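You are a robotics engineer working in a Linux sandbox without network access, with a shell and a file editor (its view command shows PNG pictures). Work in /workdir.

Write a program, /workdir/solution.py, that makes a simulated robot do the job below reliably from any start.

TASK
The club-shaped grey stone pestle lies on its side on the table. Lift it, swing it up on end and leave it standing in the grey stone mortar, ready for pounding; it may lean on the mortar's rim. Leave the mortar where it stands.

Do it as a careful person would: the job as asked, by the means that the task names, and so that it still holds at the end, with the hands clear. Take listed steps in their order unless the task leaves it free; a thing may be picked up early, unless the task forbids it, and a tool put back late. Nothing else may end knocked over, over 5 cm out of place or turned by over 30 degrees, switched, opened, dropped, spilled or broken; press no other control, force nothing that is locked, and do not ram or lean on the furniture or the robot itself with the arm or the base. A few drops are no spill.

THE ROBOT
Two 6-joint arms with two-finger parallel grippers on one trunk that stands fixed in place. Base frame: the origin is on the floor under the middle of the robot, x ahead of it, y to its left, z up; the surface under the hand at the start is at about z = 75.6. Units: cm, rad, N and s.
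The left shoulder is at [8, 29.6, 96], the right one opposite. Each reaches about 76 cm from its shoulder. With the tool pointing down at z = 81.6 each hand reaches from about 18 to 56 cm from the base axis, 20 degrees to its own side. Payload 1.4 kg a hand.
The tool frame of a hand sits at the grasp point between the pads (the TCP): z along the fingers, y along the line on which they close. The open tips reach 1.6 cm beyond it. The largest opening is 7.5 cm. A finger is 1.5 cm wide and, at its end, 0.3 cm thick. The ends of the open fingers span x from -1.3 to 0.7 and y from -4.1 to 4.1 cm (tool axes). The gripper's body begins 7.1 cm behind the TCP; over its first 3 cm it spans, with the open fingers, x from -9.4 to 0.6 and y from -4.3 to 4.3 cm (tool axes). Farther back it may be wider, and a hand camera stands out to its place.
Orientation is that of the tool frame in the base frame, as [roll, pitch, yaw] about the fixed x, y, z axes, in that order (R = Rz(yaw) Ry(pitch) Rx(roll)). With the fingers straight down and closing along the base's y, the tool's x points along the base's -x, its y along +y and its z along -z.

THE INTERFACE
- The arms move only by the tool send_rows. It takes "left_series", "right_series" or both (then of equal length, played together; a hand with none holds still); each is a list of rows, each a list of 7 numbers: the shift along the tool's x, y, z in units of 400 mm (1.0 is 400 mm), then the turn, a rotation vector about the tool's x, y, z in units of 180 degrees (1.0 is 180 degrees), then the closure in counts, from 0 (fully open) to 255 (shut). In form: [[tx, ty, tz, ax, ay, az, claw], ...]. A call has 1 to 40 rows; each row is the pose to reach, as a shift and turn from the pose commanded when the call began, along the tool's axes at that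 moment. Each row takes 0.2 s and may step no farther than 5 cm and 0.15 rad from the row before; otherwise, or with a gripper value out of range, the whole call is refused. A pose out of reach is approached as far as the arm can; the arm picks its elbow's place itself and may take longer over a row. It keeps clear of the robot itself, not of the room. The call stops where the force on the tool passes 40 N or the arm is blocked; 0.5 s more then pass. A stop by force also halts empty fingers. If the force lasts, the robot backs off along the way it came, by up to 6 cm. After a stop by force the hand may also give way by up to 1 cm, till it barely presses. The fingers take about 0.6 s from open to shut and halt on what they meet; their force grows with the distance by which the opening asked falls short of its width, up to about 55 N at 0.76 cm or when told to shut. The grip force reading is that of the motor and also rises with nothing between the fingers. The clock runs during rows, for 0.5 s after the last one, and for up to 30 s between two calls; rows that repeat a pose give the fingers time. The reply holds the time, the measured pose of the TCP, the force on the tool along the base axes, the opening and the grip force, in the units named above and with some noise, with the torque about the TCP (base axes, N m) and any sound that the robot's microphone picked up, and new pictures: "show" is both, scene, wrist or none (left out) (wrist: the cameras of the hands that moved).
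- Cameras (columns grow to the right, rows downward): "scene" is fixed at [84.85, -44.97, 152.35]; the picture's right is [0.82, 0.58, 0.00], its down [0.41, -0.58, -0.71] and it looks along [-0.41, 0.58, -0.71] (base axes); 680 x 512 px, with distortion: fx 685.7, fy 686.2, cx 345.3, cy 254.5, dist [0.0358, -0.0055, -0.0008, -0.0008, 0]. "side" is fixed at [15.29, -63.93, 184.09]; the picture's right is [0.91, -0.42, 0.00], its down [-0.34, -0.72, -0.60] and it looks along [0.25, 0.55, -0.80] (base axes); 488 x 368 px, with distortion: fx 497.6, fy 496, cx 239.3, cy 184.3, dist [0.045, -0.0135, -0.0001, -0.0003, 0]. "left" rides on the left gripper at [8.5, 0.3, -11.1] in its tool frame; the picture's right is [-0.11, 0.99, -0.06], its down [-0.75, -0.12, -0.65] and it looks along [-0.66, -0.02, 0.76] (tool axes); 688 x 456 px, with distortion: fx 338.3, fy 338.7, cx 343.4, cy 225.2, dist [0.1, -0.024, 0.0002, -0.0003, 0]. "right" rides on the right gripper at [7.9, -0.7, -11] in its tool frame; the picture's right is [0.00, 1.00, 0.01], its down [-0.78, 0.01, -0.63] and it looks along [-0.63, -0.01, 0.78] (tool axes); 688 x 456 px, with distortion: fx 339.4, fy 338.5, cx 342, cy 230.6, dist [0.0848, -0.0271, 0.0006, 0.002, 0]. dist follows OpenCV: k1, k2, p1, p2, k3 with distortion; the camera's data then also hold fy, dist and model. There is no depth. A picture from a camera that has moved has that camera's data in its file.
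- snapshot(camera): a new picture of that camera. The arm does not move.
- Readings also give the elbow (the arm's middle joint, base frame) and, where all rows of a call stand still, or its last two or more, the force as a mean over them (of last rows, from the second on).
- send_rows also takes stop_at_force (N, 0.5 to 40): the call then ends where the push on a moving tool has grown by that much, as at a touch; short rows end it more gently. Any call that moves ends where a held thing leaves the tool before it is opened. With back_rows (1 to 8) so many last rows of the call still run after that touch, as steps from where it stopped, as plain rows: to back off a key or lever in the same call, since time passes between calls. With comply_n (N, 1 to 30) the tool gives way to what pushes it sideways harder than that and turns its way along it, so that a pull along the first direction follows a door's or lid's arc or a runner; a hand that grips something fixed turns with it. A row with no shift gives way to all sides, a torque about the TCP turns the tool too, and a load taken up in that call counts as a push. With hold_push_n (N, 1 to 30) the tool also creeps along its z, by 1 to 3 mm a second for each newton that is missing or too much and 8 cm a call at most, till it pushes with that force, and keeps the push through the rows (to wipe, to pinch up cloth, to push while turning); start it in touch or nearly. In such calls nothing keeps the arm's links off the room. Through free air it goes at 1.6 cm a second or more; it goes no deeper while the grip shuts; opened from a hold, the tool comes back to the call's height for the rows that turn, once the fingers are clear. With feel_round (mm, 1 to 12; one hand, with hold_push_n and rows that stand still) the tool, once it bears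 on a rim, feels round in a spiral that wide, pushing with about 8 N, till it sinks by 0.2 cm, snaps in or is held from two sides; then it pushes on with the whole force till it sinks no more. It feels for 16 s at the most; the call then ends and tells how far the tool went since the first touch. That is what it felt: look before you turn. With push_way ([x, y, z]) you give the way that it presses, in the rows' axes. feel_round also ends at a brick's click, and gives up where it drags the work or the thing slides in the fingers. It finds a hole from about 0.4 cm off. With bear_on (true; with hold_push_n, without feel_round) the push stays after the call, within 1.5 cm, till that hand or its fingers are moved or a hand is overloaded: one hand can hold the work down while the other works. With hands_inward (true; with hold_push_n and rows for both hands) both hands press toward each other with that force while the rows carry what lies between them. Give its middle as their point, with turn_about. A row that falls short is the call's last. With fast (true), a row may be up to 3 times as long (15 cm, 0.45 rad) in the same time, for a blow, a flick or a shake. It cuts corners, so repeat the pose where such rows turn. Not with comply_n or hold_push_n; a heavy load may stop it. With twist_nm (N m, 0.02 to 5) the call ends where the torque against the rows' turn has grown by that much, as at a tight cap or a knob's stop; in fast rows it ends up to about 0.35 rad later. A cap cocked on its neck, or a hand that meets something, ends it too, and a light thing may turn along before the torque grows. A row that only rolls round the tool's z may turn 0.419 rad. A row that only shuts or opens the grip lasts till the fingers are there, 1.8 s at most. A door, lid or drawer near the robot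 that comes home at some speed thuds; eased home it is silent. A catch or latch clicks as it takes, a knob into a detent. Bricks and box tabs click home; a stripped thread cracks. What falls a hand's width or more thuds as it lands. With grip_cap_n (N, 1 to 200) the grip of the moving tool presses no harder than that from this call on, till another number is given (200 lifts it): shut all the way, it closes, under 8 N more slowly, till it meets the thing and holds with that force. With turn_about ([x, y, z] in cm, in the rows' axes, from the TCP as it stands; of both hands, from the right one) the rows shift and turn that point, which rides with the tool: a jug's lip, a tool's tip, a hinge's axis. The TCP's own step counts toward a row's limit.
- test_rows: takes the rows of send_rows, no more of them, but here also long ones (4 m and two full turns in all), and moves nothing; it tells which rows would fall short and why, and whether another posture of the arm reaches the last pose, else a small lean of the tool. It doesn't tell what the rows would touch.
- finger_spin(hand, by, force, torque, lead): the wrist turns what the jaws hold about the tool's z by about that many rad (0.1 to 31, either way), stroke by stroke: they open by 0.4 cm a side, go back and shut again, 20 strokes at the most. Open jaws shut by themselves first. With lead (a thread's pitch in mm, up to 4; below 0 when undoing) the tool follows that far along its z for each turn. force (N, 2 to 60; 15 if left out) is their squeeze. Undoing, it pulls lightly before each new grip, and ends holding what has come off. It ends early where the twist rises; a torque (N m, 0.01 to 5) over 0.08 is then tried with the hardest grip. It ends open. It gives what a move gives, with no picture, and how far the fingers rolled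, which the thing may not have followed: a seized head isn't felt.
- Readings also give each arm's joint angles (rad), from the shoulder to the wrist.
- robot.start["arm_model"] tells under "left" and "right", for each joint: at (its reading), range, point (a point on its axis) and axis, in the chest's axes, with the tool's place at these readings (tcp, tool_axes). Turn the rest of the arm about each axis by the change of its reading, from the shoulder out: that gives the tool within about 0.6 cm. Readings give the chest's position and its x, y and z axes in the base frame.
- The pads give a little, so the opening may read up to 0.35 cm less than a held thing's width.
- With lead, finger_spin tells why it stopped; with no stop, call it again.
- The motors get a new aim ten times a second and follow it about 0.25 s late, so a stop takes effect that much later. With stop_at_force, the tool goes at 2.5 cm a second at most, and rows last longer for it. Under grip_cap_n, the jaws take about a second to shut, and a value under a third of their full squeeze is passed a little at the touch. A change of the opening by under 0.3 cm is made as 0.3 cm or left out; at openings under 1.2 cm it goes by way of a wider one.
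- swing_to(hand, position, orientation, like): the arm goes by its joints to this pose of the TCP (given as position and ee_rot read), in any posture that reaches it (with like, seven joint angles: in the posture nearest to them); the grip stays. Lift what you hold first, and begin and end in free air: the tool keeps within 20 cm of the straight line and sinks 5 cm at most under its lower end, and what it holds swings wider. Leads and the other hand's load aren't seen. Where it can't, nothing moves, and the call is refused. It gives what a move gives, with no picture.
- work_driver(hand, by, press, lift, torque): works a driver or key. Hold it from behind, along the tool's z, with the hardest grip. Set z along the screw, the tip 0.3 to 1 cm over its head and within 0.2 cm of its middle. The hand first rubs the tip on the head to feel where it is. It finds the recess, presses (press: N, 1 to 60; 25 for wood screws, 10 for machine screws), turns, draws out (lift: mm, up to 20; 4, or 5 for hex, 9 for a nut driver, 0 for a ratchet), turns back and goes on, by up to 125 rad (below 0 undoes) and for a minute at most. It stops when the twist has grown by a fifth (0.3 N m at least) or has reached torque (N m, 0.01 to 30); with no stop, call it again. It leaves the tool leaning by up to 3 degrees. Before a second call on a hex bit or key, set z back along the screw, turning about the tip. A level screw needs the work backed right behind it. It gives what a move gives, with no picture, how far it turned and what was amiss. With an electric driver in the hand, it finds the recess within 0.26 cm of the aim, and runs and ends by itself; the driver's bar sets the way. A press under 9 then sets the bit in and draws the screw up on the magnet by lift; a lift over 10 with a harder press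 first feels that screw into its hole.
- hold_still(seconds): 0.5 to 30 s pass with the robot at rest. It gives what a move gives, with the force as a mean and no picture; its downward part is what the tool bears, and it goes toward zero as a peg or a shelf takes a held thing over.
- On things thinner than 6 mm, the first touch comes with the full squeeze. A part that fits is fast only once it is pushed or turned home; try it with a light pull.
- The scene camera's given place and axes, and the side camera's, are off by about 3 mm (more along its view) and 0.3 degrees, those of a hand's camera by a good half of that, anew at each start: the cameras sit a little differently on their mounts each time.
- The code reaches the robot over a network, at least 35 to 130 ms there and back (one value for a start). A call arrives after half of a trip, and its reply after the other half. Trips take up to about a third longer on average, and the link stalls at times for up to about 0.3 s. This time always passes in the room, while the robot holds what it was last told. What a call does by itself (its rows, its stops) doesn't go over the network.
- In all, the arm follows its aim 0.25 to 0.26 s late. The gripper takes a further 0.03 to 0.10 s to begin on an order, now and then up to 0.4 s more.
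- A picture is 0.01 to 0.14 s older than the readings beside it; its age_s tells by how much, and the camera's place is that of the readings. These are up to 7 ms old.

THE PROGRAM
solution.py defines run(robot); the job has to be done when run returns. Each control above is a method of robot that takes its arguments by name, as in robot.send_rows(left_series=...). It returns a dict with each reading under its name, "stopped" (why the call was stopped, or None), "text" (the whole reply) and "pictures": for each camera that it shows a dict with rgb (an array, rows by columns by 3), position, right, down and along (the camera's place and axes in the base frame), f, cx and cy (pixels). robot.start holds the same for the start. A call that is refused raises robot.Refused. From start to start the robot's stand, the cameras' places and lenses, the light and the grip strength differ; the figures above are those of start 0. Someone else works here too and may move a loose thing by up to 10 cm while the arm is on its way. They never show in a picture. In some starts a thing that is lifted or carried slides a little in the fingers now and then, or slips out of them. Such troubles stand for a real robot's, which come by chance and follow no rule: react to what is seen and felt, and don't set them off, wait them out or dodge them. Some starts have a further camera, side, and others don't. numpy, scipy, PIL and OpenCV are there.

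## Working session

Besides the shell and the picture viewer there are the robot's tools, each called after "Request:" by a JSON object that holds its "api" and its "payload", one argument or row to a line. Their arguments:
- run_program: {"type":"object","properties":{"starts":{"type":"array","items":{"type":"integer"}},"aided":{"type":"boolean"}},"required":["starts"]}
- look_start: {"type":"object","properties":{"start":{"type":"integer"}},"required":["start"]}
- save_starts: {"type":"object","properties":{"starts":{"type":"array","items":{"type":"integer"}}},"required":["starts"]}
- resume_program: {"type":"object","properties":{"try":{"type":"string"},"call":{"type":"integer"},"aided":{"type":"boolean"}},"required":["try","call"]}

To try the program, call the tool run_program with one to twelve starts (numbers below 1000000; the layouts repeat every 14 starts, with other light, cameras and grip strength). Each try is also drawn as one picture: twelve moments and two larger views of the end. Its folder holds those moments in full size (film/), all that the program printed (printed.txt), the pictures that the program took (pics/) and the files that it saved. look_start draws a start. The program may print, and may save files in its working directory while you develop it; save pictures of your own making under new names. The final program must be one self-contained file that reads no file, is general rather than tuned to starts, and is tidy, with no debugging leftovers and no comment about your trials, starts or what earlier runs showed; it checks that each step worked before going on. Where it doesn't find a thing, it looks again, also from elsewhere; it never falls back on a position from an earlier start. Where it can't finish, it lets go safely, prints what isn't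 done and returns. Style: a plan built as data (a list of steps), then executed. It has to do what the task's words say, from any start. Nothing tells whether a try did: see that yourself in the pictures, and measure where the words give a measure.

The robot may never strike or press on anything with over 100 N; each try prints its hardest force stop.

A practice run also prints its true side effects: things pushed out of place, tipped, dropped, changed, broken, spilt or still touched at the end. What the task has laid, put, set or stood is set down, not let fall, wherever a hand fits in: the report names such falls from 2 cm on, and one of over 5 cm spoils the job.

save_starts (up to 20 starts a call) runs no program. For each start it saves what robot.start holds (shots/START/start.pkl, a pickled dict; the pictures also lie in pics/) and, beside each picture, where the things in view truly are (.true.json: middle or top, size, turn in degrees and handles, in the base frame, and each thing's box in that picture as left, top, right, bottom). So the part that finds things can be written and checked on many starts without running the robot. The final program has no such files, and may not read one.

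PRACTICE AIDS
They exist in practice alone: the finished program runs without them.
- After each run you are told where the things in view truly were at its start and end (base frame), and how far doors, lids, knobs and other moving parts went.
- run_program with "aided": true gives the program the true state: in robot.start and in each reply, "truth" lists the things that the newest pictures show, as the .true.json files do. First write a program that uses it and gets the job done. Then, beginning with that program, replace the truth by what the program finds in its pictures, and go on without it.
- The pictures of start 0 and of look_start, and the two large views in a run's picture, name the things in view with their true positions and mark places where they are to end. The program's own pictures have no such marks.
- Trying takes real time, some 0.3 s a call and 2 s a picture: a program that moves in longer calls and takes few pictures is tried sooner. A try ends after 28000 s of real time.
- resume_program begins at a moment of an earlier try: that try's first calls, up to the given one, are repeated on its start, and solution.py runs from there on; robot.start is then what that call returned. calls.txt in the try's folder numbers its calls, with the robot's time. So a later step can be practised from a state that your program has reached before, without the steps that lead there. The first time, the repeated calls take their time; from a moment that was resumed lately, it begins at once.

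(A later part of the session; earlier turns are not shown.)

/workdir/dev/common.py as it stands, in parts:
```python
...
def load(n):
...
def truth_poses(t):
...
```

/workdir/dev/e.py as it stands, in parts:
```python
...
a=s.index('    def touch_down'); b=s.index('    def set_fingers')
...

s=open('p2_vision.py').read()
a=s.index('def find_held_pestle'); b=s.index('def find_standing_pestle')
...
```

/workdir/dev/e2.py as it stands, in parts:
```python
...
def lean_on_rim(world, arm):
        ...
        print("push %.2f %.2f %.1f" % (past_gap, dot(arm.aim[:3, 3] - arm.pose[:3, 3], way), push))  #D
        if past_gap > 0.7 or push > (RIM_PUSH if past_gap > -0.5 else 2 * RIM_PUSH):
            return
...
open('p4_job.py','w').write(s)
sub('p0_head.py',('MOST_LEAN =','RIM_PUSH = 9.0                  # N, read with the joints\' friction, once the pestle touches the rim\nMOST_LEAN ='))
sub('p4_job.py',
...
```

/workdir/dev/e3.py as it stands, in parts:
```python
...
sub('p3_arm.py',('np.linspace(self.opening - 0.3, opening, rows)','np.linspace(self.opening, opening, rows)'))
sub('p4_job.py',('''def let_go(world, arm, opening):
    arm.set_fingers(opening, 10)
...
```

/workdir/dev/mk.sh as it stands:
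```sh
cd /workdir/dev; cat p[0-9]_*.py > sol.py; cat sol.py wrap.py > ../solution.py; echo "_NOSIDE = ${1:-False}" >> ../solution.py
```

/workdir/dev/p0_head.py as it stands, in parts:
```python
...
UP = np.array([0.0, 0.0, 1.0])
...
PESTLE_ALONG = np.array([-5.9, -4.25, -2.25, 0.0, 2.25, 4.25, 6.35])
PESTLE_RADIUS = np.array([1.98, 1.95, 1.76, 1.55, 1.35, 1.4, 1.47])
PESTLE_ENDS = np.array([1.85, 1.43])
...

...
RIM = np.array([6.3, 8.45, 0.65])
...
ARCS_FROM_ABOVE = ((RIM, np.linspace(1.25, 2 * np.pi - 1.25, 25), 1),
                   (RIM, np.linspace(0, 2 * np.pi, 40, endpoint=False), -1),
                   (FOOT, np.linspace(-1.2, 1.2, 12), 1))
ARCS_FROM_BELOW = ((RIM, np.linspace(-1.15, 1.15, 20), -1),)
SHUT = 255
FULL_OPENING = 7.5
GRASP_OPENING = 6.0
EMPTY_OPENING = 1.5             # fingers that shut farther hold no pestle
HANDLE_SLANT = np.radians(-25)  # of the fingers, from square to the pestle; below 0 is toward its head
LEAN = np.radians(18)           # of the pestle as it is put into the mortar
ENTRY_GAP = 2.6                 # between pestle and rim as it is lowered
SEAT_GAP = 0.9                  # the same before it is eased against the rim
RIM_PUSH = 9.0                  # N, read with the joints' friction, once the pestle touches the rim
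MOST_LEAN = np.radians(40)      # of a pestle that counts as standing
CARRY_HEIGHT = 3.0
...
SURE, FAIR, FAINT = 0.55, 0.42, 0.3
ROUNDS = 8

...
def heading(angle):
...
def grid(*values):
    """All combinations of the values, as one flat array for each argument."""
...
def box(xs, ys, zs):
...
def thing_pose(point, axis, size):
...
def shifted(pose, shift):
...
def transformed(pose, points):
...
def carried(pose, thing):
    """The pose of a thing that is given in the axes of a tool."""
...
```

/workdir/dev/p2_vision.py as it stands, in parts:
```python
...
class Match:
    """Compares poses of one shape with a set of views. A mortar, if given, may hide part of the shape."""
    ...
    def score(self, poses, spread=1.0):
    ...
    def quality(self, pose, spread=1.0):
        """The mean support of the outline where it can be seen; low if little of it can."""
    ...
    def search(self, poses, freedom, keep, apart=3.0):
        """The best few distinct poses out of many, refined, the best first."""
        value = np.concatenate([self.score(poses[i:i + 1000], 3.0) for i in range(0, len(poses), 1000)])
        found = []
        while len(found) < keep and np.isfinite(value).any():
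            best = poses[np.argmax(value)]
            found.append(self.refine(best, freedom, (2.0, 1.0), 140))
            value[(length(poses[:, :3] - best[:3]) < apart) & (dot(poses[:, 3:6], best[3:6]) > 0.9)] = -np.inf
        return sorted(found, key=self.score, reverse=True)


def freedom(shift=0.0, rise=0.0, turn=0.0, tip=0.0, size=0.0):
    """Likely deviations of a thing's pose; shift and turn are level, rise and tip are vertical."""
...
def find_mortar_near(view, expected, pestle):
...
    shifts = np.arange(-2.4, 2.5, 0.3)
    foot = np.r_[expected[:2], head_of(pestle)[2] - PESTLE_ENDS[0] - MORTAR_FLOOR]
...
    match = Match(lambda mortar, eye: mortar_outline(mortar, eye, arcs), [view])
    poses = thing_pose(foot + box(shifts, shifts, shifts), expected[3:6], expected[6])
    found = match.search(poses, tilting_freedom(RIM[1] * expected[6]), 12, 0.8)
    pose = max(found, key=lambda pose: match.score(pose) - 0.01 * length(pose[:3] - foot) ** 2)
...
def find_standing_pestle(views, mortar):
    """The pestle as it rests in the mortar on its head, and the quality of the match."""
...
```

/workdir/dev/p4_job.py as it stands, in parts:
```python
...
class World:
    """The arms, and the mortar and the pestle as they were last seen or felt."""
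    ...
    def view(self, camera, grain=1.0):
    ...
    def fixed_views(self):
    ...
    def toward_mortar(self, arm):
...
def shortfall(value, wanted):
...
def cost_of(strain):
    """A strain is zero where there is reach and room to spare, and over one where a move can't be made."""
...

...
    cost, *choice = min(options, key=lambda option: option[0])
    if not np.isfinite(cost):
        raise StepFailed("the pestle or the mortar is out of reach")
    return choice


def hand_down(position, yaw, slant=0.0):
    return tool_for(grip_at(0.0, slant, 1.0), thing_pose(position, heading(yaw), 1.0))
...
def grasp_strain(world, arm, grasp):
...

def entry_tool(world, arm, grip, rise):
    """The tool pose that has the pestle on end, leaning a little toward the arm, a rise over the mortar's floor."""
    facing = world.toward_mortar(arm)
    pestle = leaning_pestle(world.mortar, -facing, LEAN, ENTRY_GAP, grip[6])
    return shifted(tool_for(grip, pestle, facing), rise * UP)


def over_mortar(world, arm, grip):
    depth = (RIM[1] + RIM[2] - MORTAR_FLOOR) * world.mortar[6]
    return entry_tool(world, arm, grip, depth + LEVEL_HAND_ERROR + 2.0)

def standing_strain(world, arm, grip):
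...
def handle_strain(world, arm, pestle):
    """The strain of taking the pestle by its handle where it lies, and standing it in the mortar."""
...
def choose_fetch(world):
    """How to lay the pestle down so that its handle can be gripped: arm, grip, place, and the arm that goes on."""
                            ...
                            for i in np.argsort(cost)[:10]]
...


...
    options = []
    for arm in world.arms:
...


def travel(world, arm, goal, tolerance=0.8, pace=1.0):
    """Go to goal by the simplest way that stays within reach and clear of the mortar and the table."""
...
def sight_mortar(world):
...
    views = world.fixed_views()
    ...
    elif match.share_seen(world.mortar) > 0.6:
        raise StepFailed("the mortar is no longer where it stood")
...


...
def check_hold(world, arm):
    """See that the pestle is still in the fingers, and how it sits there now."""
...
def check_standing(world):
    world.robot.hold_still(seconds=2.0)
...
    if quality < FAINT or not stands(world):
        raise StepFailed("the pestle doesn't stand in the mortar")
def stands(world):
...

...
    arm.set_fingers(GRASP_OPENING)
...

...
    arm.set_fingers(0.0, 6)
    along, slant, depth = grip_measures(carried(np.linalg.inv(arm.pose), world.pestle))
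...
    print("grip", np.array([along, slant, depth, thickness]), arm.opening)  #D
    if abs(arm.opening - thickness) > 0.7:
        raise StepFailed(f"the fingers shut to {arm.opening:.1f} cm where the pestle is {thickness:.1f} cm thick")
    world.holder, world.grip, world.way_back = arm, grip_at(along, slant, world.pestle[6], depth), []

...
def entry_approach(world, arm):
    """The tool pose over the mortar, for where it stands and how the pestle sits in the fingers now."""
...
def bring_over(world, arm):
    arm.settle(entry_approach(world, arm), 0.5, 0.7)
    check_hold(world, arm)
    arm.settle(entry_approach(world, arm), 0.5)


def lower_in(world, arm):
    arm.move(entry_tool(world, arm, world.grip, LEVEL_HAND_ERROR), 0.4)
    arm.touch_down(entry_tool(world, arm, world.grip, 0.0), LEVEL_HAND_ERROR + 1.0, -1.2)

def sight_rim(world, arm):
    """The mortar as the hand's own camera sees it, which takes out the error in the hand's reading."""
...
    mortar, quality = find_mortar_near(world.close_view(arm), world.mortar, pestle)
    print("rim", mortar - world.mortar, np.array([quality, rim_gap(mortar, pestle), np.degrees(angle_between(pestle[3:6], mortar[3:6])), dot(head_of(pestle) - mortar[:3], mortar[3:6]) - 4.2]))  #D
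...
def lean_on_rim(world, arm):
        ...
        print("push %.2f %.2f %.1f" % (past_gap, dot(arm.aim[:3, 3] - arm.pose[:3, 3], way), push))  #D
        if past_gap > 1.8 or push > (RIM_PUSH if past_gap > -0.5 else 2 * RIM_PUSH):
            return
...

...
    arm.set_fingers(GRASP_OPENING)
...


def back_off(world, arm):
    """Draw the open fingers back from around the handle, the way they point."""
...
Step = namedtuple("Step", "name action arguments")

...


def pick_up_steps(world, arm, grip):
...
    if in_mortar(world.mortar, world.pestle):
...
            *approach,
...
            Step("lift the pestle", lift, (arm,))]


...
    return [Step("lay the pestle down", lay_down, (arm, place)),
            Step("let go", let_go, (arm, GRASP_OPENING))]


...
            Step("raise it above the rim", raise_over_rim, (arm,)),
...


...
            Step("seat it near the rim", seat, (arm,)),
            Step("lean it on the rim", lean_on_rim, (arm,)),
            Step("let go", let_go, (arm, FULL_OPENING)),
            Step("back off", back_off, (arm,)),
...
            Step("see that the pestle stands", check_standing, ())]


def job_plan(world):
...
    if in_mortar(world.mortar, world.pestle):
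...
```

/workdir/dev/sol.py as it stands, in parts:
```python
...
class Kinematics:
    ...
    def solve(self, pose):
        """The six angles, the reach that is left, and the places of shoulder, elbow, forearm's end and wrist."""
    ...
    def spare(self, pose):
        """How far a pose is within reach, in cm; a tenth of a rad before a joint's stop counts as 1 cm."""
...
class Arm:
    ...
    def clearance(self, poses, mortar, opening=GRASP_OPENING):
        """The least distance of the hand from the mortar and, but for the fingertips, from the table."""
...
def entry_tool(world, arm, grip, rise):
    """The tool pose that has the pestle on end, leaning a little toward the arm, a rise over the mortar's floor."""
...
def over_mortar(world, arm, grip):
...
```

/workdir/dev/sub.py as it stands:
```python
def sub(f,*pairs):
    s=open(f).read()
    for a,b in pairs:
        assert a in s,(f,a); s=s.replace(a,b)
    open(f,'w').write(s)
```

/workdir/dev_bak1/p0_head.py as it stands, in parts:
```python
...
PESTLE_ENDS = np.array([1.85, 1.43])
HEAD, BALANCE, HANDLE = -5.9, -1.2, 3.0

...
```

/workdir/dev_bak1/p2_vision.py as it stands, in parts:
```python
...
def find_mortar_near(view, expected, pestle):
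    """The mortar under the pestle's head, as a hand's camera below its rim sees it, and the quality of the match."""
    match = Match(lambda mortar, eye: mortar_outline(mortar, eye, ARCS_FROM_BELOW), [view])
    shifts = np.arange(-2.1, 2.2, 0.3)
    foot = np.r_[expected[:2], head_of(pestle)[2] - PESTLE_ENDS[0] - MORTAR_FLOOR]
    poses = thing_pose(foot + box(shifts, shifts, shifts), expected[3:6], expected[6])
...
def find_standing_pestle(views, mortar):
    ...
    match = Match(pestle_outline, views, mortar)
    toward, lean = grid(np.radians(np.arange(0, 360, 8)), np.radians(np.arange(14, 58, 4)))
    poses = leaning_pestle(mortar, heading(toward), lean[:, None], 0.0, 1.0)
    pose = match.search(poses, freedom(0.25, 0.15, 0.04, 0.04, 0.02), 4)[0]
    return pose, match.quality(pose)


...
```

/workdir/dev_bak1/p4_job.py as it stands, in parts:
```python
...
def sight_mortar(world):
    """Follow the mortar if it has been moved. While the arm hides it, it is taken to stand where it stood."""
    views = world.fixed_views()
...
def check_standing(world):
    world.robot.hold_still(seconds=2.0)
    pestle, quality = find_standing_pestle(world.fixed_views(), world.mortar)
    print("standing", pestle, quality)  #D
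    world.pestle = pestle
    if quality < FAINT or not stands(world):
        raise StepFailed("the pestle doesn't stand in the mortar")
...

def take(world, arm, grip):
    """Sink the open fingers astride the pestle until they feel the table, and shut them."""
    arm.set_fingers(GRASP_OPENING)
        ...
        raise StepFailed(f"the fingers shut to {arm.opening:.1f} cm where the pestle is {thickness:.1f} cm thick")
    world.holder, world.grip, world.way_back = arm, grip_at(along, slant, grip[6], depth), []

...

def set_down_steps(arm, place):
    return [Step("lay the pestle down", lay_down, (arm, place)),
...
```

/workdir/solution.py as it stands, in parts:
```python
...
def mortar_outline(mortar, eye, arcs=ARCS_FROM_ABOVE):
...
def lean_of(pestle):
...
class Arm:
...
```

View /workdir/dev/a.png

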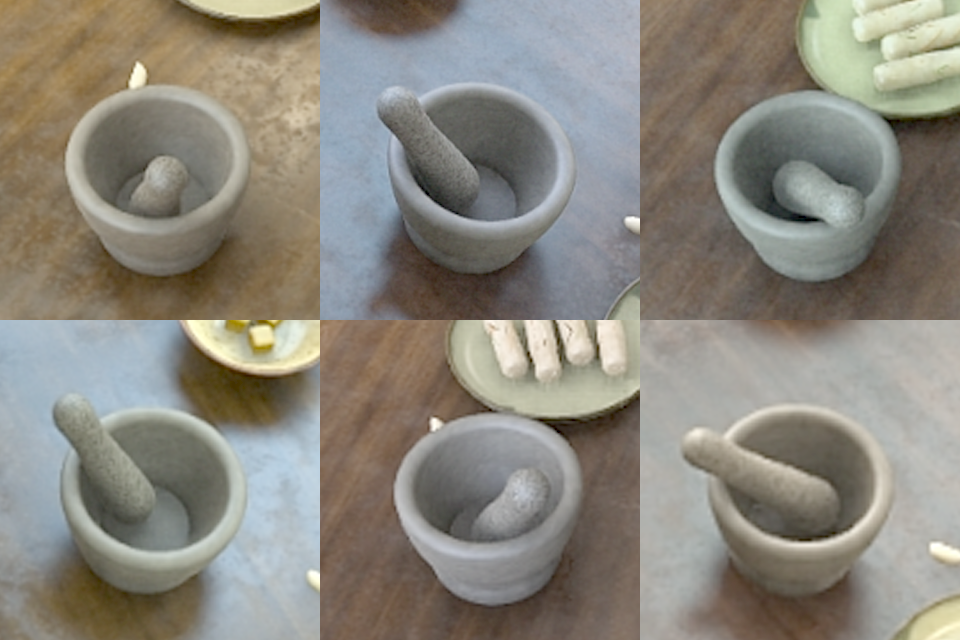

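```bash
cd /workdir/dev && export OMP_NUM_THREADS=1 OPENBLAS_NUM_THREADS=1; grep -n "slack" p4_job.py | head -3; cat > e4.py <<'EOF'
from sub import sub
sub('p0_head.py',('HEAD, BALANCE, HANDLE = -5.9, -1.2, 3.0','HEAD, BALANCE, HANDLE, HANDLE_END = -5.9, -1.2, 3.0, 5.6'))
sub('p2_vision.py',
('''    """The mortar under the pestle's head, as a hand's camera below its rim sees it, and the quality of the match."""
    match = Match(lambda mortar, eye: mortar_outline(mortar, eye, ARCS_FROM_BELOW), [view])
    shifts = np.arange(-2.1, 2.2, 0.3)
''','''    """The mortar under the pestle's head in a hand's close view, and the quality of the match."""
    shifts = np.arange(-2.4, 2.5, 0.3)
'''),
('''    poses = thing_pose(foot + box(shifts, shifts, shifts), expected[3:6], expected[6])
''','''    arcs = ARCS_FROM_ABOVE if view.eye[2] > foot[2] + RIM[1] + 2.0 else ARCS_FROM_BELOW
    match = Match(lambda mortar, eye: mortar_outline(mortar, eye, arcs), [view])
    poses = thing_pose(foot + box(shifts, shifts, shifts), expected[3:6], expected[6])
'''),
('''    toward, lean = grid(np.radians(np.arange(0, 360, 8)), np.radians(np.arange(14, 58, 4)))
    poses = leaning_pestle(mortar, heading(toward), lean[:, None], 0.0, 1.0)
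    pose = match.search(poses, freedom(0.25, 0.15, 0.04, 0.04, 0.02), 4)[0]
    return pose, match.quality(pose)
''','''    found = []
    for leans in np.radians(np.arange(16, 56, 3)).reshape(2, -1):
        toward, lean = grid(np.radians(np.arange(0, 360, 6)), leans)
        poses = leaning_pestle(mortar, heading(toward), lean[:, None], 0.2, 1.0)
        found += match.search(poses, freedom(0.2, 0.12, 0.02, 0.02, 0.01), 2)
    # Seen end on, all leans look alike; the steeper one is preferred then.
    pose = max(found, key=lambda pose: match.score(pose) - 0.15 * lean_of(pose))
    return pose, match.quality(pose)
'''))
sub('p4_job.py',
('''    cost, *choice = min(options, key=lambda option: option[0])
    if not np.isfinite(cost):
        raise StepFailed("the pestle or the mortar is out of reach")
    return choice
''','''    return cheapest(options)


def choose_end_grip(world):
    """The arm and the grip with which a pestle that has slumped in the mortar can be stood up again."""
    options = []
    for arm in world.arms:
        for slant in HANDLE_SLANT - np.radians(np.arange(0, 60, 3)):
            grip = grip_at(HANDLE_END, slant, world.pestle[6])
            grasp = tool_for(grip, world.pestle, world.toward_mortar(arm))
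            camera_height = transformed(grasp, arm.camera)[0, 2] - world.table
            strain = max(grasp_strain(world, arm, grasp), standing_strain(world, arm, grip))
            options.append((cost_of(strain) + 5 * shortfall(camera_height, 6.0) - 10 * slant, arm, grip))
    return cheapest(options)
'''),
('''def hand_down(position''','''def cheapest(options):
    """The best of some options, each of which begins with its cost."""
    cost, *choice = min(options, key=lambda option: option[0])
    if not np.isfinite(cost):
        raise StepFailed("the pestle or the mortar is out of reach")
    return choice


def hand_down(position'''),
('''    pestle, quality = find_standing_pestle(world.fixed_views(), world.mortar)
    print("standing", pestle, quality)  #D
    world.pestle = pestle
''','''    views = sight_mortar(world)
    world.pestle, quality = find_standing_pestle(views, world.mortar)
    print("standing", world.pestle, quality)  #D
'''),
('''    """Follow the mortar if it has been moved. While the arm hides it, it is taken to stand where it stood."""''',
'''    """New views from the fixed cameras. The mortar is followed if it has been moved, unless the arm hides it."""'''),
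('''        raise StepFailed("the mortar is no longer where it stood")
''','''        raise StepFailed("the mortar is no longer where it stood")
    return views
'''),
('''    arm.set_fingers(0.0, 6)
    along, slant, depth = grip_measures(carried(np.linalg.inv(arm.pose), world.pestle))
    thickness = 2 * grip[6] * np.interp(along, PESTLE_ALONG, PESTLE_RADIUS)
''','''

def shut_fingers(world, arm):
    arm.set_fingers(0.0, 6)
    along, slant, depth = grip_measures(carried(np.linalg.inv(arm.pose), world.pestle))
    thickness = 2 * world.pestle[6] * np.interp(along, PESTLE_ALONG, PESTLE_RADIUS)
'''),
('arm, grip_at(along, slant, grip[6], depth), []','arm, grip_at(along, slant, world.pestle[6], depth), []'),
('''def take(world, arm, grip):
    """Sink the open fingers astride the pestle until they feel the table, and shut them."""''','''def straddle(world, arm, grip):
    """Sink the open fingers astride the pestle until they feel the table."""'''),
('''    arm.settle(entry_approach(world, arm), 0.5, 0.7)
    check_hold(world, arm)


def lower_in(world, arm):
    arm.settle(entry_approach(world, arm), 0.5)
''','''    arm.settle(entry_approach(world, arm), 0.5, 0.7)
    check_hold(world, arm)
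    arm.settle(entry_approach(world, arm), 0.5)


def lower_in(world, arm):
'''),
('''def sight_rim(world, arm):
    """The mortar as the hand's own camera sees it, which takes out the error in the hand's reading."""
    pestle = carried(arm.pose, world.grip)
''','''def sight_rim(world, arm):
    """The mortar as the hand's own camera sees it, which takes out the error in the hand's reading."""
    pestle = carried(arm.pose, world.grip) if world.holder else world.pestle
'''),
('past_gap > 0.7','past_gap > 1.8'),
('''def back_off(world, arm):''','''def reach_into_mortar(world, arm, grip):
    """Bring the open fingers around the end of the slumped pestle, the way they point."""
    facing, slumped = world.toward_mortar(arm), world.pestle
    grasp = tool_for(grip, slumped, facing)
    arm.set_fingers(GRASP_OPENING)
    travel(world, arm, shifted(grasp, -10.0 * grasp[:3, 2] + 3.0 * UP))
    for distance in (6.0, 2.5):
        arm.settle(shifted(grasp, -distance * grasp[:3, 2]), 0.4, 0.5)
        world.pestle = leaning_pestle(sight_rim(world, arm), slumped[3:6], lean_of(slumped), 0.2, slumped[6])
        grasp = tool_for(grip, world.pestle, facing)
    arm.settle(grasp, 0.3, 0.4)


def back_off(world, arm):'''),
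)
s=open('p4_job.py').read()
s=s[:s.index('def set_down_steps')]+'''def park_steps(arms):
    return [Step(f"draw the {arm.name} hand back", park, (arm,)) for arm in arms]


def pick_up_steps(world, arm, grip):
    approach = [Step("reach over the pestle", reach, (arm, grip)), Step("straddle the pestle", straddle, (arm, grip))]
    if in_mortar(world.mortar, world.pestle):
        approach = [Step("reach for the slumped pestle", reach_into_mortar, (arm, grip))]
    return [*park_steps(other for other in world.arms if other is not arm),
            *approach,
            Step("grip the pestle", shut_fingers, (arm,)),
            Step("lift the pestle", lift, (arm,))]


def lay_down_steps(arm, place):
    return [Step("lay the pestle down", lay_down, (arm, place)),
            Step("let go", let_go, (arm, GRASP_OPENING))]


def swing_steps(arm):
    return [Step("swing the pestle up on end", swing_up, (arm,)),
            Step("raise it above the rim", raise_over_rim, (arm,)),
            Step("bring it over the mortar", bring_over, (arm,))]


def stand_steps(arm):
    return [Step("lower it to the mortar's floor", lower_in, (arm,)),
            Step("seat it near the rim", seat, (arm,)),
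            Step("lean it on the rim", lean_on_rim, (arm,)),
            Step("let go", let_go, (arm, FULL_OPENING)),
            Step("back off", back_off, (arm,)),
            *park_steps([arm]),
            Step("see that the pestle stands", check_standing, ())]


def job_plan(world):
    """Steps that take the pestle from where it is to standing in the mortar."""
    if in_mortar(world.mortar, world.pestle):
        arm, grip = choose_end_grip(world)
        print("end grip", arm.name, np.array(grip_measures(grip)))  #D
        return pick_up_steps(world, arm, grip) + stand_steps(arm)
    plan = []
    arm = min(world.arms, key=lambda arm: handle_strain(world, arm, world.pestle))
    if handle_strain(world, arm, world.pestle) > 0.6:
        fetcher, grip, place, arm = choose_fetch(world)
        print("fetch", fetcher.name, np.array(grip_measures(grip)), place, arm.name)  #D
        plan += pick_up_steps(world, fetcher, grip)
        plan += [Step("carry the pestle nearer", carry, (fetcher, place))] + lay_down_steps(fetcher, place)
    handle = grip_at(HANDLE, HANDLE_SLANT, world.pestle[6])
    return plan + pick_up_steps(world, arm, handle) + swing_steps(arm) + stand_steps(arm)


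def clearing_plan(world):
    """Steps that leave both hands empty and out of the way. A held pestle is set down where it was taken from."""
    holder = world.holder
    if holder is None or holder.opening < EMPTY_OPENING:
        plan = [Step("open the fingers", let_go, (arm, GRASP_OPENING)) for arm in world.arms if arm.closure == SHUT]
    elif in_mortar(world.mortar, world.pestle):
        plan = [Step("lower it to the mortar's floor", lower_in, (holder,)),
                Step("let go", let_go, (holder, FULL_OPENING))]
    else:
        plan = [Step("take the pestle back", retrace, (holder,))] + lay_down_steps(holder, world.pestle)
    return plan + park_steps(world.arms)


def execute(world, plan):
    for step in plan:
        print(step.name)
        step.action(world, *step.arguments)
        if world.holder:
            world.way_back.append(world.holder.pose)


def run(robot):
    world, failure = World(robot), None
    for _ in range(ROUNDS):
        try:
            if not isinstance(failure, Misjudged):
                execute(world, clearing_plan(world) + [Step("find the mortar and the pestle", survey, ())])
            if not stands(world):
                execute(world, job_plan(world))
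            print(f"Done: the pestle stands in the mortar and leans by {np.degrees(lean_of(world.pestle)):.0f} degrees.")
            return
        except (StepFailed, robot.Refused) as error:
            failure = error
            print(f"That didn't work: {failure}")
    print(f"Not done: the pestle isn't seen standing in the mortar ({failure}).")
    try:
        execute(world, clearing_plan(world))
    except (StepFailed, robot.Refused) as error:
        print(f"Not done either: the hands aren't clear ({error}).")
'''
open('p4_job.py','w').write(s)
EOF
python e4.py; sh mk.sh
cat > harness2.py <<'EOF'

# ---- provoke a slump once
_seat, _lean, _n = seat, lean_on_rim, [0]
def seat(world, arm):
    if _n[0]: _seat(world, arm)
def lean_on_rim(world, arm):
    if _n[0]: _lean(world, arm)
    _n[0] += 1
EOF
cat harness2.py >> ../solution.py; python -c "import sys; sys.path.insert(0,'..'); import solution"
cat > t7.py <<'EOF'
from common import *; from sol import *
class Fake:
    def __init__(s,st): s.start=st
for n in (0,2,3,10):
    s,t=load(n); w=World(Fake(s)); w.mortar,p0=truth_poses(t); w.table=w.mortar[2]; o=[]
    for az in range(0,360,30):
        w.pestle=leaning_pestle(w.mortar,heading(np.radians(az)),np.radians(51),0.2,1.)
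        try: a,g=choose_end_grip(w); o.append('%d:%s%d'%(az,a.name[0],np.degrees(grip_measures(g)[1])))
        except StepFailed: o.append('%d:-'%az)
    print(n,*o)
EOF
python t7.py
```

```text
321:    for slack in arm.opening + np.array([0.0, 0.35]):
322:        arm.set_fingers(slack)
0 0:- 30:- 60:- 90:- 120:- 150:l-61 180:r-37 210:r-58 240:r-37 270:- 300:- 330:-
2 0:- 30:- 60:- 90:- 120:- 150:- 180:r-52 210:r-52 240:- 270:- 300:- 330:-
3 0:- 30:- 60:- 90:- 120:- 150:- 180:r-61 210:r-61 240:- 270:- 300:- 330:-
10 0:- 30:- 60:- 90:- 120:l-52 150:l-55 180:r-52 210:r-61 240:- 270:- 300:- 330:-
```

```bash
cd /workdir/dev && export OMP_NUM_THREADS=1 OPENBLAS_NUM_THREADS=1; cat > t8.py <<'EOF'
from common import *; from sol import *
np.set_printoptions(precision=1,suppress=True,linewidth=200)
class Fake:
    def __init__(s,st): s.start=st
for n,az in ((2,148),(3,135),(0,120)):
    s,t=load(n); w=World(Fake(s)); w.mortar,p0=truth_poses(t); w.table=w.mortar[2]; a=w.arms[0]; K=a.kinematics
    w.pestle=leaning_pestle(w.mortar,heading(np.radians(az)),np.radians(51),0.2,1.); print(n,az,K.limits.T.tolist() if n==2 else '')
    for sl in (-45,-52,-60,-68,-76):
        g=grip_at(HANDLE_END,np.radians(sl),1.); G=tool_for(g,w.pestle,w.toward_mortar(a)); P=np.array([G,shifted(G,4.5*UP),entry_tool(w,a,g,0.),entry_tool(w,a,g,3.5),over_mortar(w,a,g)])
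        print('  ',sl,'spare',K.spare(P),'clear',a.clearance(P,w.mortar),K.solve(G)[0])
EOF
python t8.py
```

```text
2 148 [[-3.0195495515202655, 2.5829604484797346], [-3.106419072743894, 0.4889609272561062], [-0.20557679557566821, 2.813843204424332], [-1.2956454955365415, 1.7761345044634587], [-1.5359312944396208, 1.5358487055603791], [-2.059719157203085, 2.0592608427969146]]
   -45 spare [3.  4.  4.6 3.6 0.3] clear [-1.4  3.1  4.7  8.2 16.5] [-0.5 -0.6  1.5 -1.  -0.  -0.1]
   -52 spare [ 5.   6.1  2.1  1.1 -2.5] clear [-0.1  4.4  4.6  8.1 16.8] [-0.5 -0.6  1.5 -0.8 -0.  -0.1]
   -60 spare [ 7.5  8.7 -1.  -2.1 -5.8] clear [ 1.2  5.7  4.4  7.9 16.7] [-0.5 -0.7  1.4 -0.5 -0.  -0.1]
   -68 spare [10.1 10.  -4.3 -5.4 -9.2] clear [ 1.   5.5  4.4  7.9 16.6] [-0.5 -0.7  1.3 -0.3 -0.  -0.1]
   -76 spare [  8.5   7.6  -7.6  -8.8 -12.6] clear [ 0.8  5.3  4.3  7.8 16.6] [-0.5 -0.7  1.2 -0.  -0.  -0. ]
3 135 
   -45 spare [ 3.2  4.2  3.5  2.7 -0.4] clear [-0.8  3.7  4.7  8.2 16.9] [-0.7 -0.5  1.4 -1.  -0.  -0.1]
   -52 spare [ 5.2  6.2  1.1  0.1 -3.1] clear [ 0.6  5.1  4.6  8.1 16.8] [-0.7 -0.6  1.4 -0.8 -0.  -0.1]
   -60 spare [ 7.6  8.8 -1.9 -3.  -6.4] clear [ 1.1  5.6  4.4  7.9 16.7] [-0.7 -0.6  1.3 -0.5 -0.  -0.1]
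   -68 spare [ 9.3  8.8 -5.2 -6.3 -9.8] clear [ 0.9  5.4  4.4  7.9 16.6] [-0.7 -0.6  1.2 -0.3 -0.  -0.1]
   -76 spare [  7.3   6.5  -8.6  -9.7 -13.2] clear [ 0.7  5.2  4.3  7.8 16.6] [-0.7 -0.6  1.1  0.  -0.1 -0.1]
0 120 
   -45 spare [ 2.9  4.3 12.6 12.4  8.7] clear [-0.2  4.3  4.7  8.2 16.7] [-0.3 -0.8  1.8 -1.  -0.2 -0.6]
   -52 spare [ 5.   6.4 11.   9.8  5.9] clear [-0.3  4.2  4.6  8.1 16.8] [-0.3 -0.8  1.8 -0.8 -0.3 -0.5]
   -60 spare [7.5 9.  7.8 6.6 2.5] clear [-0.4  4.   4.4  7.9 16.7] [-0.3 -0.9  1.7 -0.5 -0.4 -0.5]
   -68 spare [10.2 10.8  4.5  3.2 -0.9] clear [-0.5  3.9  4.4  7.9 16.6] [-0.3 -0.9  1.6 -0.3 -0.5 -0.4]
   -76 spare [10.2 10.2  1.1 -0.2 -4.3] clear [-0.5  3.8  4.3  7.8 16.6] [-0.3 -0.8  1.4  0.  -0.5 -0.4]
```

```bash
cd /workdir/dev && export OMP_NUM_THREADS=1 OPENBLAS_NUM_THREADS=1; grep -c STEEPEST p0_head.py; cat > e5.py <<'EOF'
from sub import sub
sub('p0_head.py',('3.0, 5.6','3.0, 6.2'),
('ENTRY_GAP =','STEEPEST_HAND = np.radians(38)  # below level, at the mortar; a steeper hand has too little reach\nENTRY_GAP ='))
sub('p4_job.py',
('''def entry_tool(world, arm, grip, rise):
    """The tool pose that has the pestle on end, leaning a little toward the arm, a rise over the mortar's floor."""
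    facing = world.toward_mortar(arm)
    pestle = leaning_pestle(world.mortar, -facing, LEAN, ENTRY_GAP, grip[6])
    return shifted(tool_for(grip, pestle, facing), rise * UP)
''','''def standing_tool(mortar, facing, grip, gap):
    """The tool pose that has the pestle on the mortar's floor and a gap from its rim, leaning toward the hand."""
    lean = max(LEAN, -grip_measures(grip)[1] - STEEPEST_HAND)
    return tool_for(grip, leaning_pestle(mortar, -facing, lean, gap, grip[6]), facing)


def entry_tool(world, arm, grip, rise):
    return shifted(standing_tool(world.mortar, world.toward_mortar(arm), grip, ENTRY_GAP), rise * UP)
'''),
('''    facing = world.toward_mortar(arm)
    goal = tool_for(world.grip, leaning_pestle(sight_rim(world, arm), -facing, LEAN, SEAT_GAP, world.grip[6]), facing)
''','''    goal = standing_tool(sight_rim(world, arm), world.toward_mortar(arm), world.grip, SEAT_GAP)
'''),
('''        for slant in HANDLE_SLANT - np.radians(np.arange(0, 60, 3)):
            grip = grip_at(HANDLE_END, slant, world.pestle[6])
            grasp = tool_for(grip, world.pestle, world.toward_mortar(arm))
            camera_height = transformed(grasp, arm.camera)[0, 2] - world.table
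            strain = max(grasp_strain(world, arm, grasp), standing_strain(world, arm, grip))
            options.append((cost_of(strain) + 5 * shortfall(camera_height, 6.0) - 10 * slant, arm, grip))
''','''        facing = world.toward_mortar(arm)
        for slant in HANDLE_SLANT - np.radians(np.arange(0, 41, 2)):
            grip = grip_at(HANDLE_END, slant, world.pestle[6])
            grasp, seated = tool_for(grip, world.pestle, facing), standing_tool(world.mortar, facing, grip, SEAT_GAP)
            camera_height = transformed(grasp, arm.camera)[0, 2] - world.table
            strain = grasp_strain(world, arm, np.array([grasp, seated])).max()
            options.append((cost_of(strain) + 5 * shortfall(camera_height, 5.5) - 10 * slant, arm, grip))
'''))
EOF
python e5.py; sh mk.sh; cat harness2.py >> ../solution.py; sed -i 's/range(0,360,30)/range(90,271,15)/' t7.py; python t7.py
```

```text
0
0 90:l-25 105:r-25 120:r-25 135:r-25 150:l-63 165:l-59 180:r-43 195:r-53 210:r-59 225:r-57 240:l-25 255:l-25 270:r-25
2 90:l-25 105:r-25 120:r-25 135:r-25 150:l-65 165:l-59 180:r-51 195:r-59 210:r-61 225:l-25 240:l-25 255:r-29 270:r-25
3 90:r-25 105:r-25 120:r-25 135:r-25 150:l-51 165:l-47 180:r-57 195:r-61 210:l-25 225:l-25 240:r-37 255:r-25 270:r-25
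10 90:r-25 105:r-25 120:r-25 135:l-59 150:l-59 165:l-49 180:r-51 195:r-59 210:r-59 225:l-25 240:l-25 255:r-29 270:r-25
```

Request:
{"api": "run_program", "payload": {
  "starts": [0,3,7,10],
  "aided": true
}}

```text
start 0: the program ran to its end; ended at 340 s after 197 calls; force stops 0; side effects: none; picture: runs/017_start0/film.png
truly, at the start (base frame, cm): pestle middle [57.8, 18.0, 77.3], turned -84.0 degrees; stone mortar middle [60.8, 1.6, 80.0], turned -76.0 degrees; spring roll middle [60.4, -21.4, 77.3], turned -123.0 degrees; spring roll middle [58.9, -18.0, 77.3], turned -130.0 degrees; dinner plate middle [62.3, -21.3, 76.6], turned -125.0 degrees; spring roll middle [63.7, -21.9, 77.3], turned -126.0 degrees; spring roll middle [65.7, -24.6, 77.3], turned -119.0 degrees; spring roll wrapper middle [69.6, -51.1, 77.3], its own corners [[59.8, -44.2, 77.3], [62.7, -60.9, 77.3], [79.4, -58.1, 77.3], [76.5, -41.3, 77.3]], 100% lying open; rolling board middle [69.6, -51.1, 76.5], turned -84.0 degrees; garlic clove middle [70.4, -5.9, 76.0], turned -53.0 degrees
truly, at the end (base frame, cm): pestle middle [57.2, -0.4, 85.0], turned -132.0 degrees; stone mortar middle [60.8, 1.5, 80.0], turned -76.0 degrees; spring roll middle [58.9, -18.0, 77.3], turned -130.0 degrees; spring roll middle [60.4, -21.4, 77.3], turned -123.0 degrees

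start 3: the program ran to its end; ended at 269 s after 167 calls; force stops 0; side effects: none; picture: runs/017_start3/film.png
truly, at the start (base frame, cm): pestle middle [61.2, -0.6, 77.3], turned -94.0 degrees; stone mortar middle [60.3, -17.2, 80.0], turned -76.0 degrees
truly, at the end (base frame, cm): pestle middle [56.3, -17.8, 85.2], turned -131.0 degrees; stone mortar middle [60.3, -17.2, 80.0], turned -76.0 degrees; spring roll middle [60.2, -36.6, 77.3], turned -108.0 degrees

start 7: the program ran to its end; ended at 170 s after 106 calls; force stops 0; side effects: none; picture: runs/017_start7/film.png
truly, at the start (base frame, cm): pestle middle [62.6, 10.4, 76.8], turned -85.0 degrees; stone mortar middle [64.9, -5.6, 79.5], turned -78.0 degrees
truly, at the end (base frame, cm): pestle middle [62.5, -2.8, 84.1], turned -140.0 degrees; stone mortar middle [64.9, -5.6, 79.5], turned -78.0 degrees

start 10: the program ran to its end; ended at 650 s after 386 calls; force stops 0; side effects: none; picture: runs/017_start10/film.png
truly, at the start (base frame, cm): pestle middle [58.4, 5.7, 78.5], turned -94.0 degrees; stone mortar middle [56.8, -9.4, 81.2], turned -95.0 degrees; spring roll middle [62.5, -39.5, 78.5], turned -66.0 degrees; spring roll middle [66.2, -39.6, 78.5], turned -59.0 degrees; dinner plate middle [67.0, -37.9, 77.8], turned -61.0 degrees; spring roll middle [68.1, -36.8, 78.5], turned -62.0 degrees; garlic clove middle [66.7, -20.0, 77.2], turned -63.0 degrees; spring roll middle [71.4, -36.2, 78.5], turned -55.0 degrees; spring roll wrapper middle [58.1, -64.4, 78.3], its own corners [[49.6, -55.9, 78.3], [49.5, -72.9, 78.3], [66.5, -72.9, 78.3], [66.6, -55.9, 78.3]], 100% lying open; rolling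 board middle [58.1, -64.4, 77.6], turned -94.0 degrees
truly, at the end (base frame, cm): pestle middle [53.7, -6.5, 86.4], turned -78.0 degrees; stone mortar middle [56.7, -9.4, 81.2], turned -95.0 degrees; spring roll middle [62.5, -39.5, 78.5], turned -66.0 degrees
```

```bash
cd /workdir/dev && for d in ../runs/017_*; do echo $d; sed -n '/^see that/,$p' $d/out.txt | grep -E "^(That|Trace|.*Error|end grip|grip \[|hold|rim|standing|Done|Not|      T [0-9]+ (left|right|side))" | sed -E 's/^ +//; s/^(hold|rim) \[[^]]*\]/\1/; s/(0\.[0-9]{2})[0-9]+/\1/; s/\] \[[^]]*\]$/]/' | uniq | cut -c1-110; done
```

```text
../runs/017_start0
T 98 side [[58.5, 2.5, 83.6], -125.0, 52]
standing [58.09  3.04 83.46 -0.64  0.37  0.67  0.97] 0.52
That didn't work: the pestle doesn't stand in the mortar
T 100 side [[58.5, 2.5, 83.6], -125.0, 52]
T 102 left [[58.5, 2.5, 83.6], -125.0, 52]
T 105 right [[58.5, 2.5, 83.6], -125.0, 52]
end grip left [ 6.2  -0.99  0.  ]
T 110 left [[58.5, 2.5, 83.6], -125.0, 52]
rim [ 0.72 -1.15 45.8  -1.53]
T 113 left [[58.5, 2.5, 83.6], -125.0, 52]
rim [ 0.72  0.53 47.78  0.02]
grip [ 6.31 -0.99 -0.07  2.85] 2.76
T 120 left [[57.1, 3.5, 85.1], -128.0, 32]
hold [ 6.06 -0.99 -0.07] 0.31
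T 126 left [[57.5, 3.6, 90.5], -130.0, 4]
rim [ 0.12  1.92 21.55 -0.05]
That didn't work: the pestle's head isn't on the mortar's floor
T 137 side [[58.7, 2.7, 83.6], -127.0, 52]
end grip right [ 6.2  -0.44  0.  ]
T 141 right [[58.7, 2.7, 83.6], -127.0, 52]
rim [ 0.62 -1.24 51.85 -1.66]
T 143 right [[58.7, 2.7, 83.6], -127.0, 52]
rim [ 0.67  0.45 46.59 -0.4 ]
grip [ 6.03 -0.44  0.03  2.9 ] 2.83
T 149 right [[58.8, 2.6, 86.5], -126.0, 50]
hold [ 6.09 -0.44  0.03] 0.43
T 168 right [[59.8, 1.0, 85.5], -136.0, 17]
rim [ 0.39  1.86 15.71 -0.98]
T 173 right [[58.2, 0.1, 85.3], -136.0, 21]
rim [ 0.53  0.03 15.38 -0.5 ]
T 197 side [[57.2, -0.4, 85.0], -132.0, 29]
standing [56.86  0.01 84.78 -0.42 -0.23  0.88  0.99] 0.43
Done: the pestle stands in the mortar and leans by 29 degrees.
../runs/017_start10
T 194 side [[55.4, -7.4, 84.8], -71.0, 52]
standing [55.34 -6.81 85.37 -0.56  0.52  0.64  0.99] 0.71
That didn't work: the pestle doesn't stand in the mortar
T 196 side [[55.4, -7.4, 84.8], -71.0, 52]
end grip right [ 6.2  -0.44  0.  ]
T 200 right [[55.4, -7.4, 84.8], -71.0, 52]
rim [ 0.64 -0.66 49.64 -1.09]
T 202 right [[55.4, -7.4, 84.8], -71.0, 52]
rim [ 0.67  0.33 51.7   0.18]
grip [ 6.04 -0.44  0.11  2.88] 2.9
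T 208 right [[55.3, -7.6, 87.7], -68.0, 50]
hold [ 5.87 -0.44  0.11] 0.33
T 228 right [[56.7, -9.1, 86.6], -72.0, 19]
rim [ 0.53  1.88 15.32 -0.78]
T 233 right [[55.6, -9.3, 86.4], -73.0, 24]
rim [ 0.52  0.63 19.59 -1.02]
T 259 side [[54.5, -9.8, 84.8], -69.0, 52]
standing [54.42 -9.24 85.28 -0.73 -0.28  0.63  0.99] 0.56
That didn't work: the pestle doesn't stand in the mortar
T 261 side [[54.5, -9.8, 84.8], -69.0, 52]
end grip right [ 6.2  -1.06  0.  ]
T 266 right [[54.5, -9.8, 84.8], -69.0, 52]
rim [ 0.69 -0.79 48.87 -1.37]
T 269 right [[54.5, -9.8, 84.8], -69.0, 52]
rim [ 0.67  0.89 49.12 -0.25]
grip [ 6.2  -1.07 -0.03  2.88] 2.83
T 275 right [[54.3, -10.1, 87.1], -69.0, 48]
hold [ 5.15 -1.52 -0.23] 0.43
T 286 right [[56.6, -9.9, 86.5], -56.0, 21]
rim [ 0.36 -1.56 45.96  2.81]
That didn't work: the pestle's head isn't on the mortar's floor
T 294 side [[54.4, -9.7, 84.8], -70.0, 52]
end grip left [ 6.2  -0.72  0.  ]
T 298 left [[54.4, -9.7, 84.8], -70.0, 52]
rim [ 0.66 -0.73 52.21 -0.89]
T 300 left [[54.4, -9.7, 84.8], -70.0, 52]
rim [ 0.7   0.72 50.68 -0.01]
grip [ 6.   -0.72  0.    2.86] 2.67
That didn't work: stopped in row 6 (left hand): the held thing left the tool; the commanded pose is now the me
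T 309 side [[54.5, -8.4, 84.9], -65.0, 52]
end grip right [ 6.2  -0.79  0.  ]
T 313 right [[54.5, -8.4, 84.9], -65.0, 52]
rim [ 0.71 -0.5  50.6  -1.17]
T 315 right [[54.5, -8.4, 84.9], -65.0, 52]
rim [ 0.76  0.45 50.32 -0.17]
grip [ 6.01 -0.79  0.1   2.87] 2.74
T 321 right [[54.4, -8.9, 87.5], -75.0, 51]
hold [ 5.24 -0.79  0.1 ] 0.29
That didn't work: stopped in row 19 (right hand): the held thing left the tool; the commanded pose is now the 
T 328 side [[54.4, -9.8, 84.8], -88.0, 52]
end grip left [ 6.2  -0.61  0.  ]
T 333 left [[54.4, -9.8, 84.8], -88.0, 52]
rim [ 0.73 -0.57 52.07 -0.91]
T 335 left [[54.4, -9.8, 84.8], -88.0, 52]
rim [ 0.75  0.64 51.49  0.09]
grip [ 6.   -0.62  0.15  2.86] 2.72
T 341 left [[54.3, -9.5, 87.2], -88.0, 50]
hold [ 4.9  -0.62  0.15] 0.44
T 362 left [[56.0, -7.1, 86.6], -74.0, 18]
rim [ 0.64  1.86 15.7   0.23]
T 366 left [[55.2, -6.8, 86.5], -73.0, 21]
rim [ 0.5   1.68 20.02  0.29]
T 386 side [[53.7, -6.5, 86.4], -78.0, 26]
standing [53.72 -6.25 86.85 -0.38  0.23  0.89  0.99] 0.50
Done: the pestle stands in the mortar and leans by 27 degrees.
../runs/017_start3
T 111 side [[58.3, -15.9, 83.6], -126.0, 52]
standing [ 57.44 -15.77  83.67  -0.6    0.48   0.64   0.97] 0.74
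That didn't work: the pestle doesn't stand in the mortar
T 113 side [[58.3, -15.9, 83.6], -126.0, 52]
end grip right [ 6.2  -0.58 -0.  ]
T 117 right [[58.3, -15.9, 83.6], -126.0, 52]
rim [ 0.7  -0.11 50.86  1.07]
T 119 right [[58.3, -15.9, 83.6], -126.0, 52]
rim [ 0.71  0.12 51.12 -0.18]
grip [ 6.07 -0.58  0.02  2.82] 2.65
T 125 right [[58.1, -15.9, 86.6], -125.0, 50]
hold [ 4.18 -0.58  0.02] 0.34
T 148 right [[57.0, -17.8, 85.3], -134.0, 20]
rim [ 0.49  2.56 20.56 -0.2 ]
T 152 right [[56.2, -17.9, 85.4], -132.0, 23]
rim [ 0.48 -0.21 19.48 -0.23]
T 167 side [[56.3, -17.8, 85.2], -131.0, 26]
standing [ 55.64 -17.91  85.21  -0.42  -0.1    0.9    0.98] 0.85
Done: the pestle stands in the mortar and leans by 25 degrees.
../runs/017_start7
T 106 side [[62.5, -2.8, 84.1], -140.0, 38]
standing [62.57 -2.76 84.51 -0.4   0.48  0.78  0.97] 0.65
Done: the pestle stands in the mortar and leans by 39 degrees.
```

View /workdir/runs/017_start3/film.png

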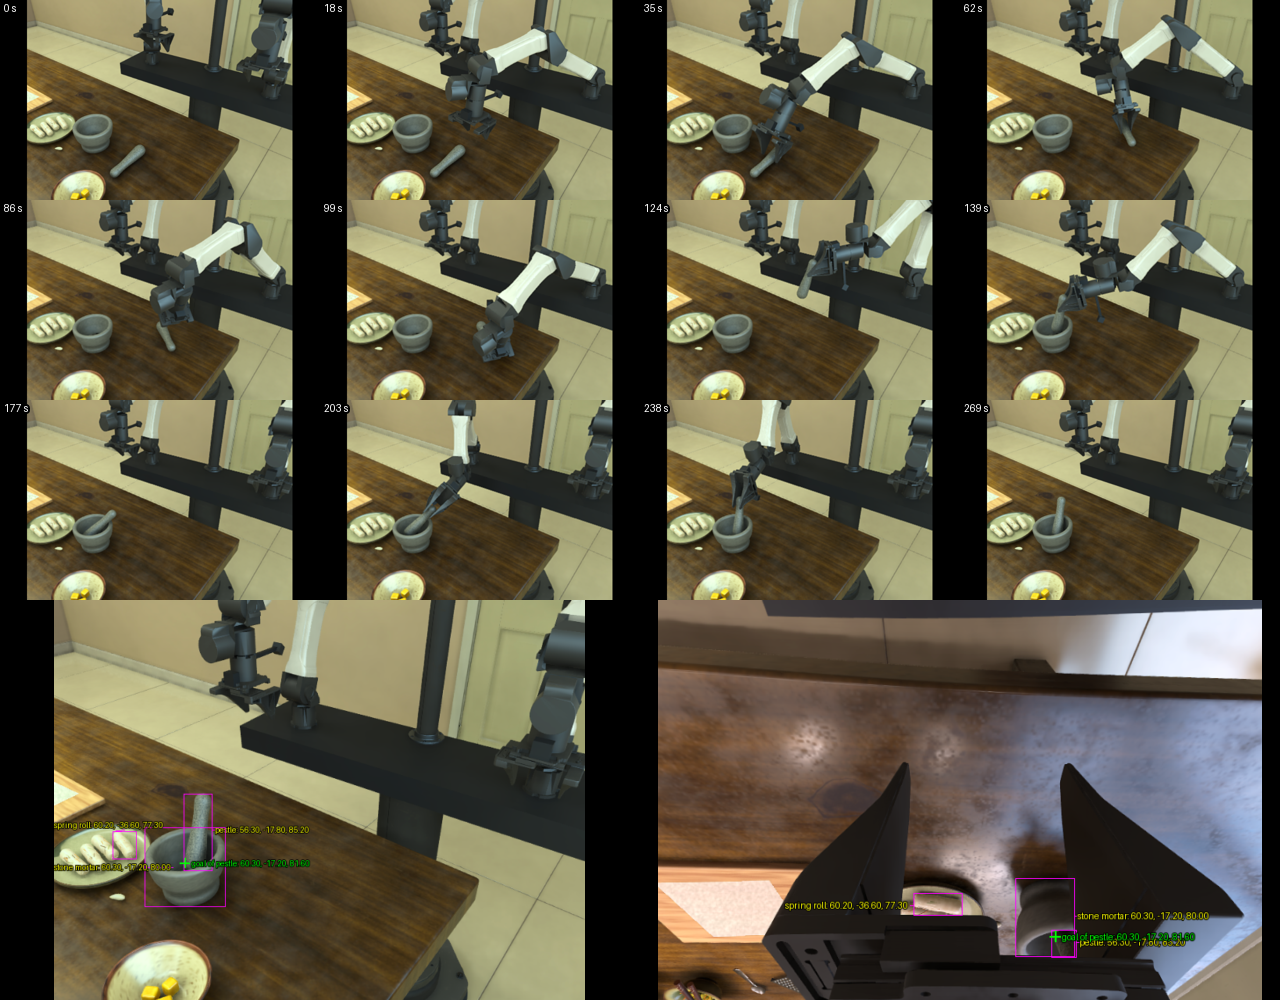

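```bash
cd /workdir/dev && export OMP_NUM_THREADS=1 OPENBLAS_NUM_THREADS=1; cat > e6.py <<'EOF'
from sub import sub
sub('p0_head.py',('HEAD, BALANCE, HANDLE, HANDLE_END = -5.9, -1.2, 3.0, 6.2','HEAD, BALANCE, HANDLE = -5.9, -1.2, 3.0'),('np.radians(40)      #','np.radians(35)      #'),('ROUNDS = 8','ROUNDS = 12'))
sub('p4_job.py',
('''        for slant in HANDLE_SLANT - np.radians(np.arange(0, 41, 2)):
            grip = grip_at(HANDLE_END, slant, world.pestle[6])
''','''        for along, slant in zip(*grid(HANDLE + np.arange(0, 3.3, 0.4), HANDLE_SLANT - np.radians(np.arange(0, 41, 2)))):
            grip = grip_at(along, slant, world.pestle[6])
'''),
('''            options.append((cost_of(strain) + 5 * shortfall(camera_height, 5.5) - 10 * slant, arm, grip))
''','''            cost = cost_of(strain) + 5 * shortfall(camera_height, 5.5) + 10 * along - 20 * slant
            options.append((cost, arm, grip))
'''),
('''can be stood up again."""''','''can be stood up again.
    The farther the fingers are from the handle's round end, the less it can pivot in them."""'''))
EOF
python e6.py; sh mk.sh; cat harness2.py >> ../solution.py; sed -i "s/'%d:%s%d'%(az,a.name\[0\],/'%d:%s%.1f%d'%(az,a.name[0],grip_measures(g)[0],/" t7.py; python t7.py
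```

```text
0 90:l6.2-25 105:r6.2-25 120:r6.2-25 135:r6.2-25 150:l5.8-63 165:r6.2-26 180:r6.2-41 195:r6.2-53 210:r5.0-63 225:l6.2-25 240:l6.2-25 255:l6.2-25 270:r6.2-25
2 90:l6.2-25 105:r6.2-25 120:r6.2-25 135:r6.2-25 150:l5.4-65 165:l6.2-59 180:r6.2-51 195:r6.2-59 210:r5.8-61 225:l6.2-25 240:l6.2-25 255:r6.2-25 270:r6.2-25
3 90:r6.2-25 105:r6.2-25 120:r6.2-25 135:l4.6-65 150:l6.2-51 165:l6.2-45 180:r6.2-55 195:r5.4-63 210:l6.2-25 225:l6.2-25 240:r6.2-35 255:r6.2-25 270:r6.2-25
10 90:r6.2-25 105:r6.2-25 120:r6.2-25 135:l5.8-61 150:l5.8-59 165:l6.2-49 180:l6.2-29 195:r5.8-59 210:r5.8-59 225:l6.2-25 240:l6.2-25 255:r6.2-29 270:r6.2-25
```

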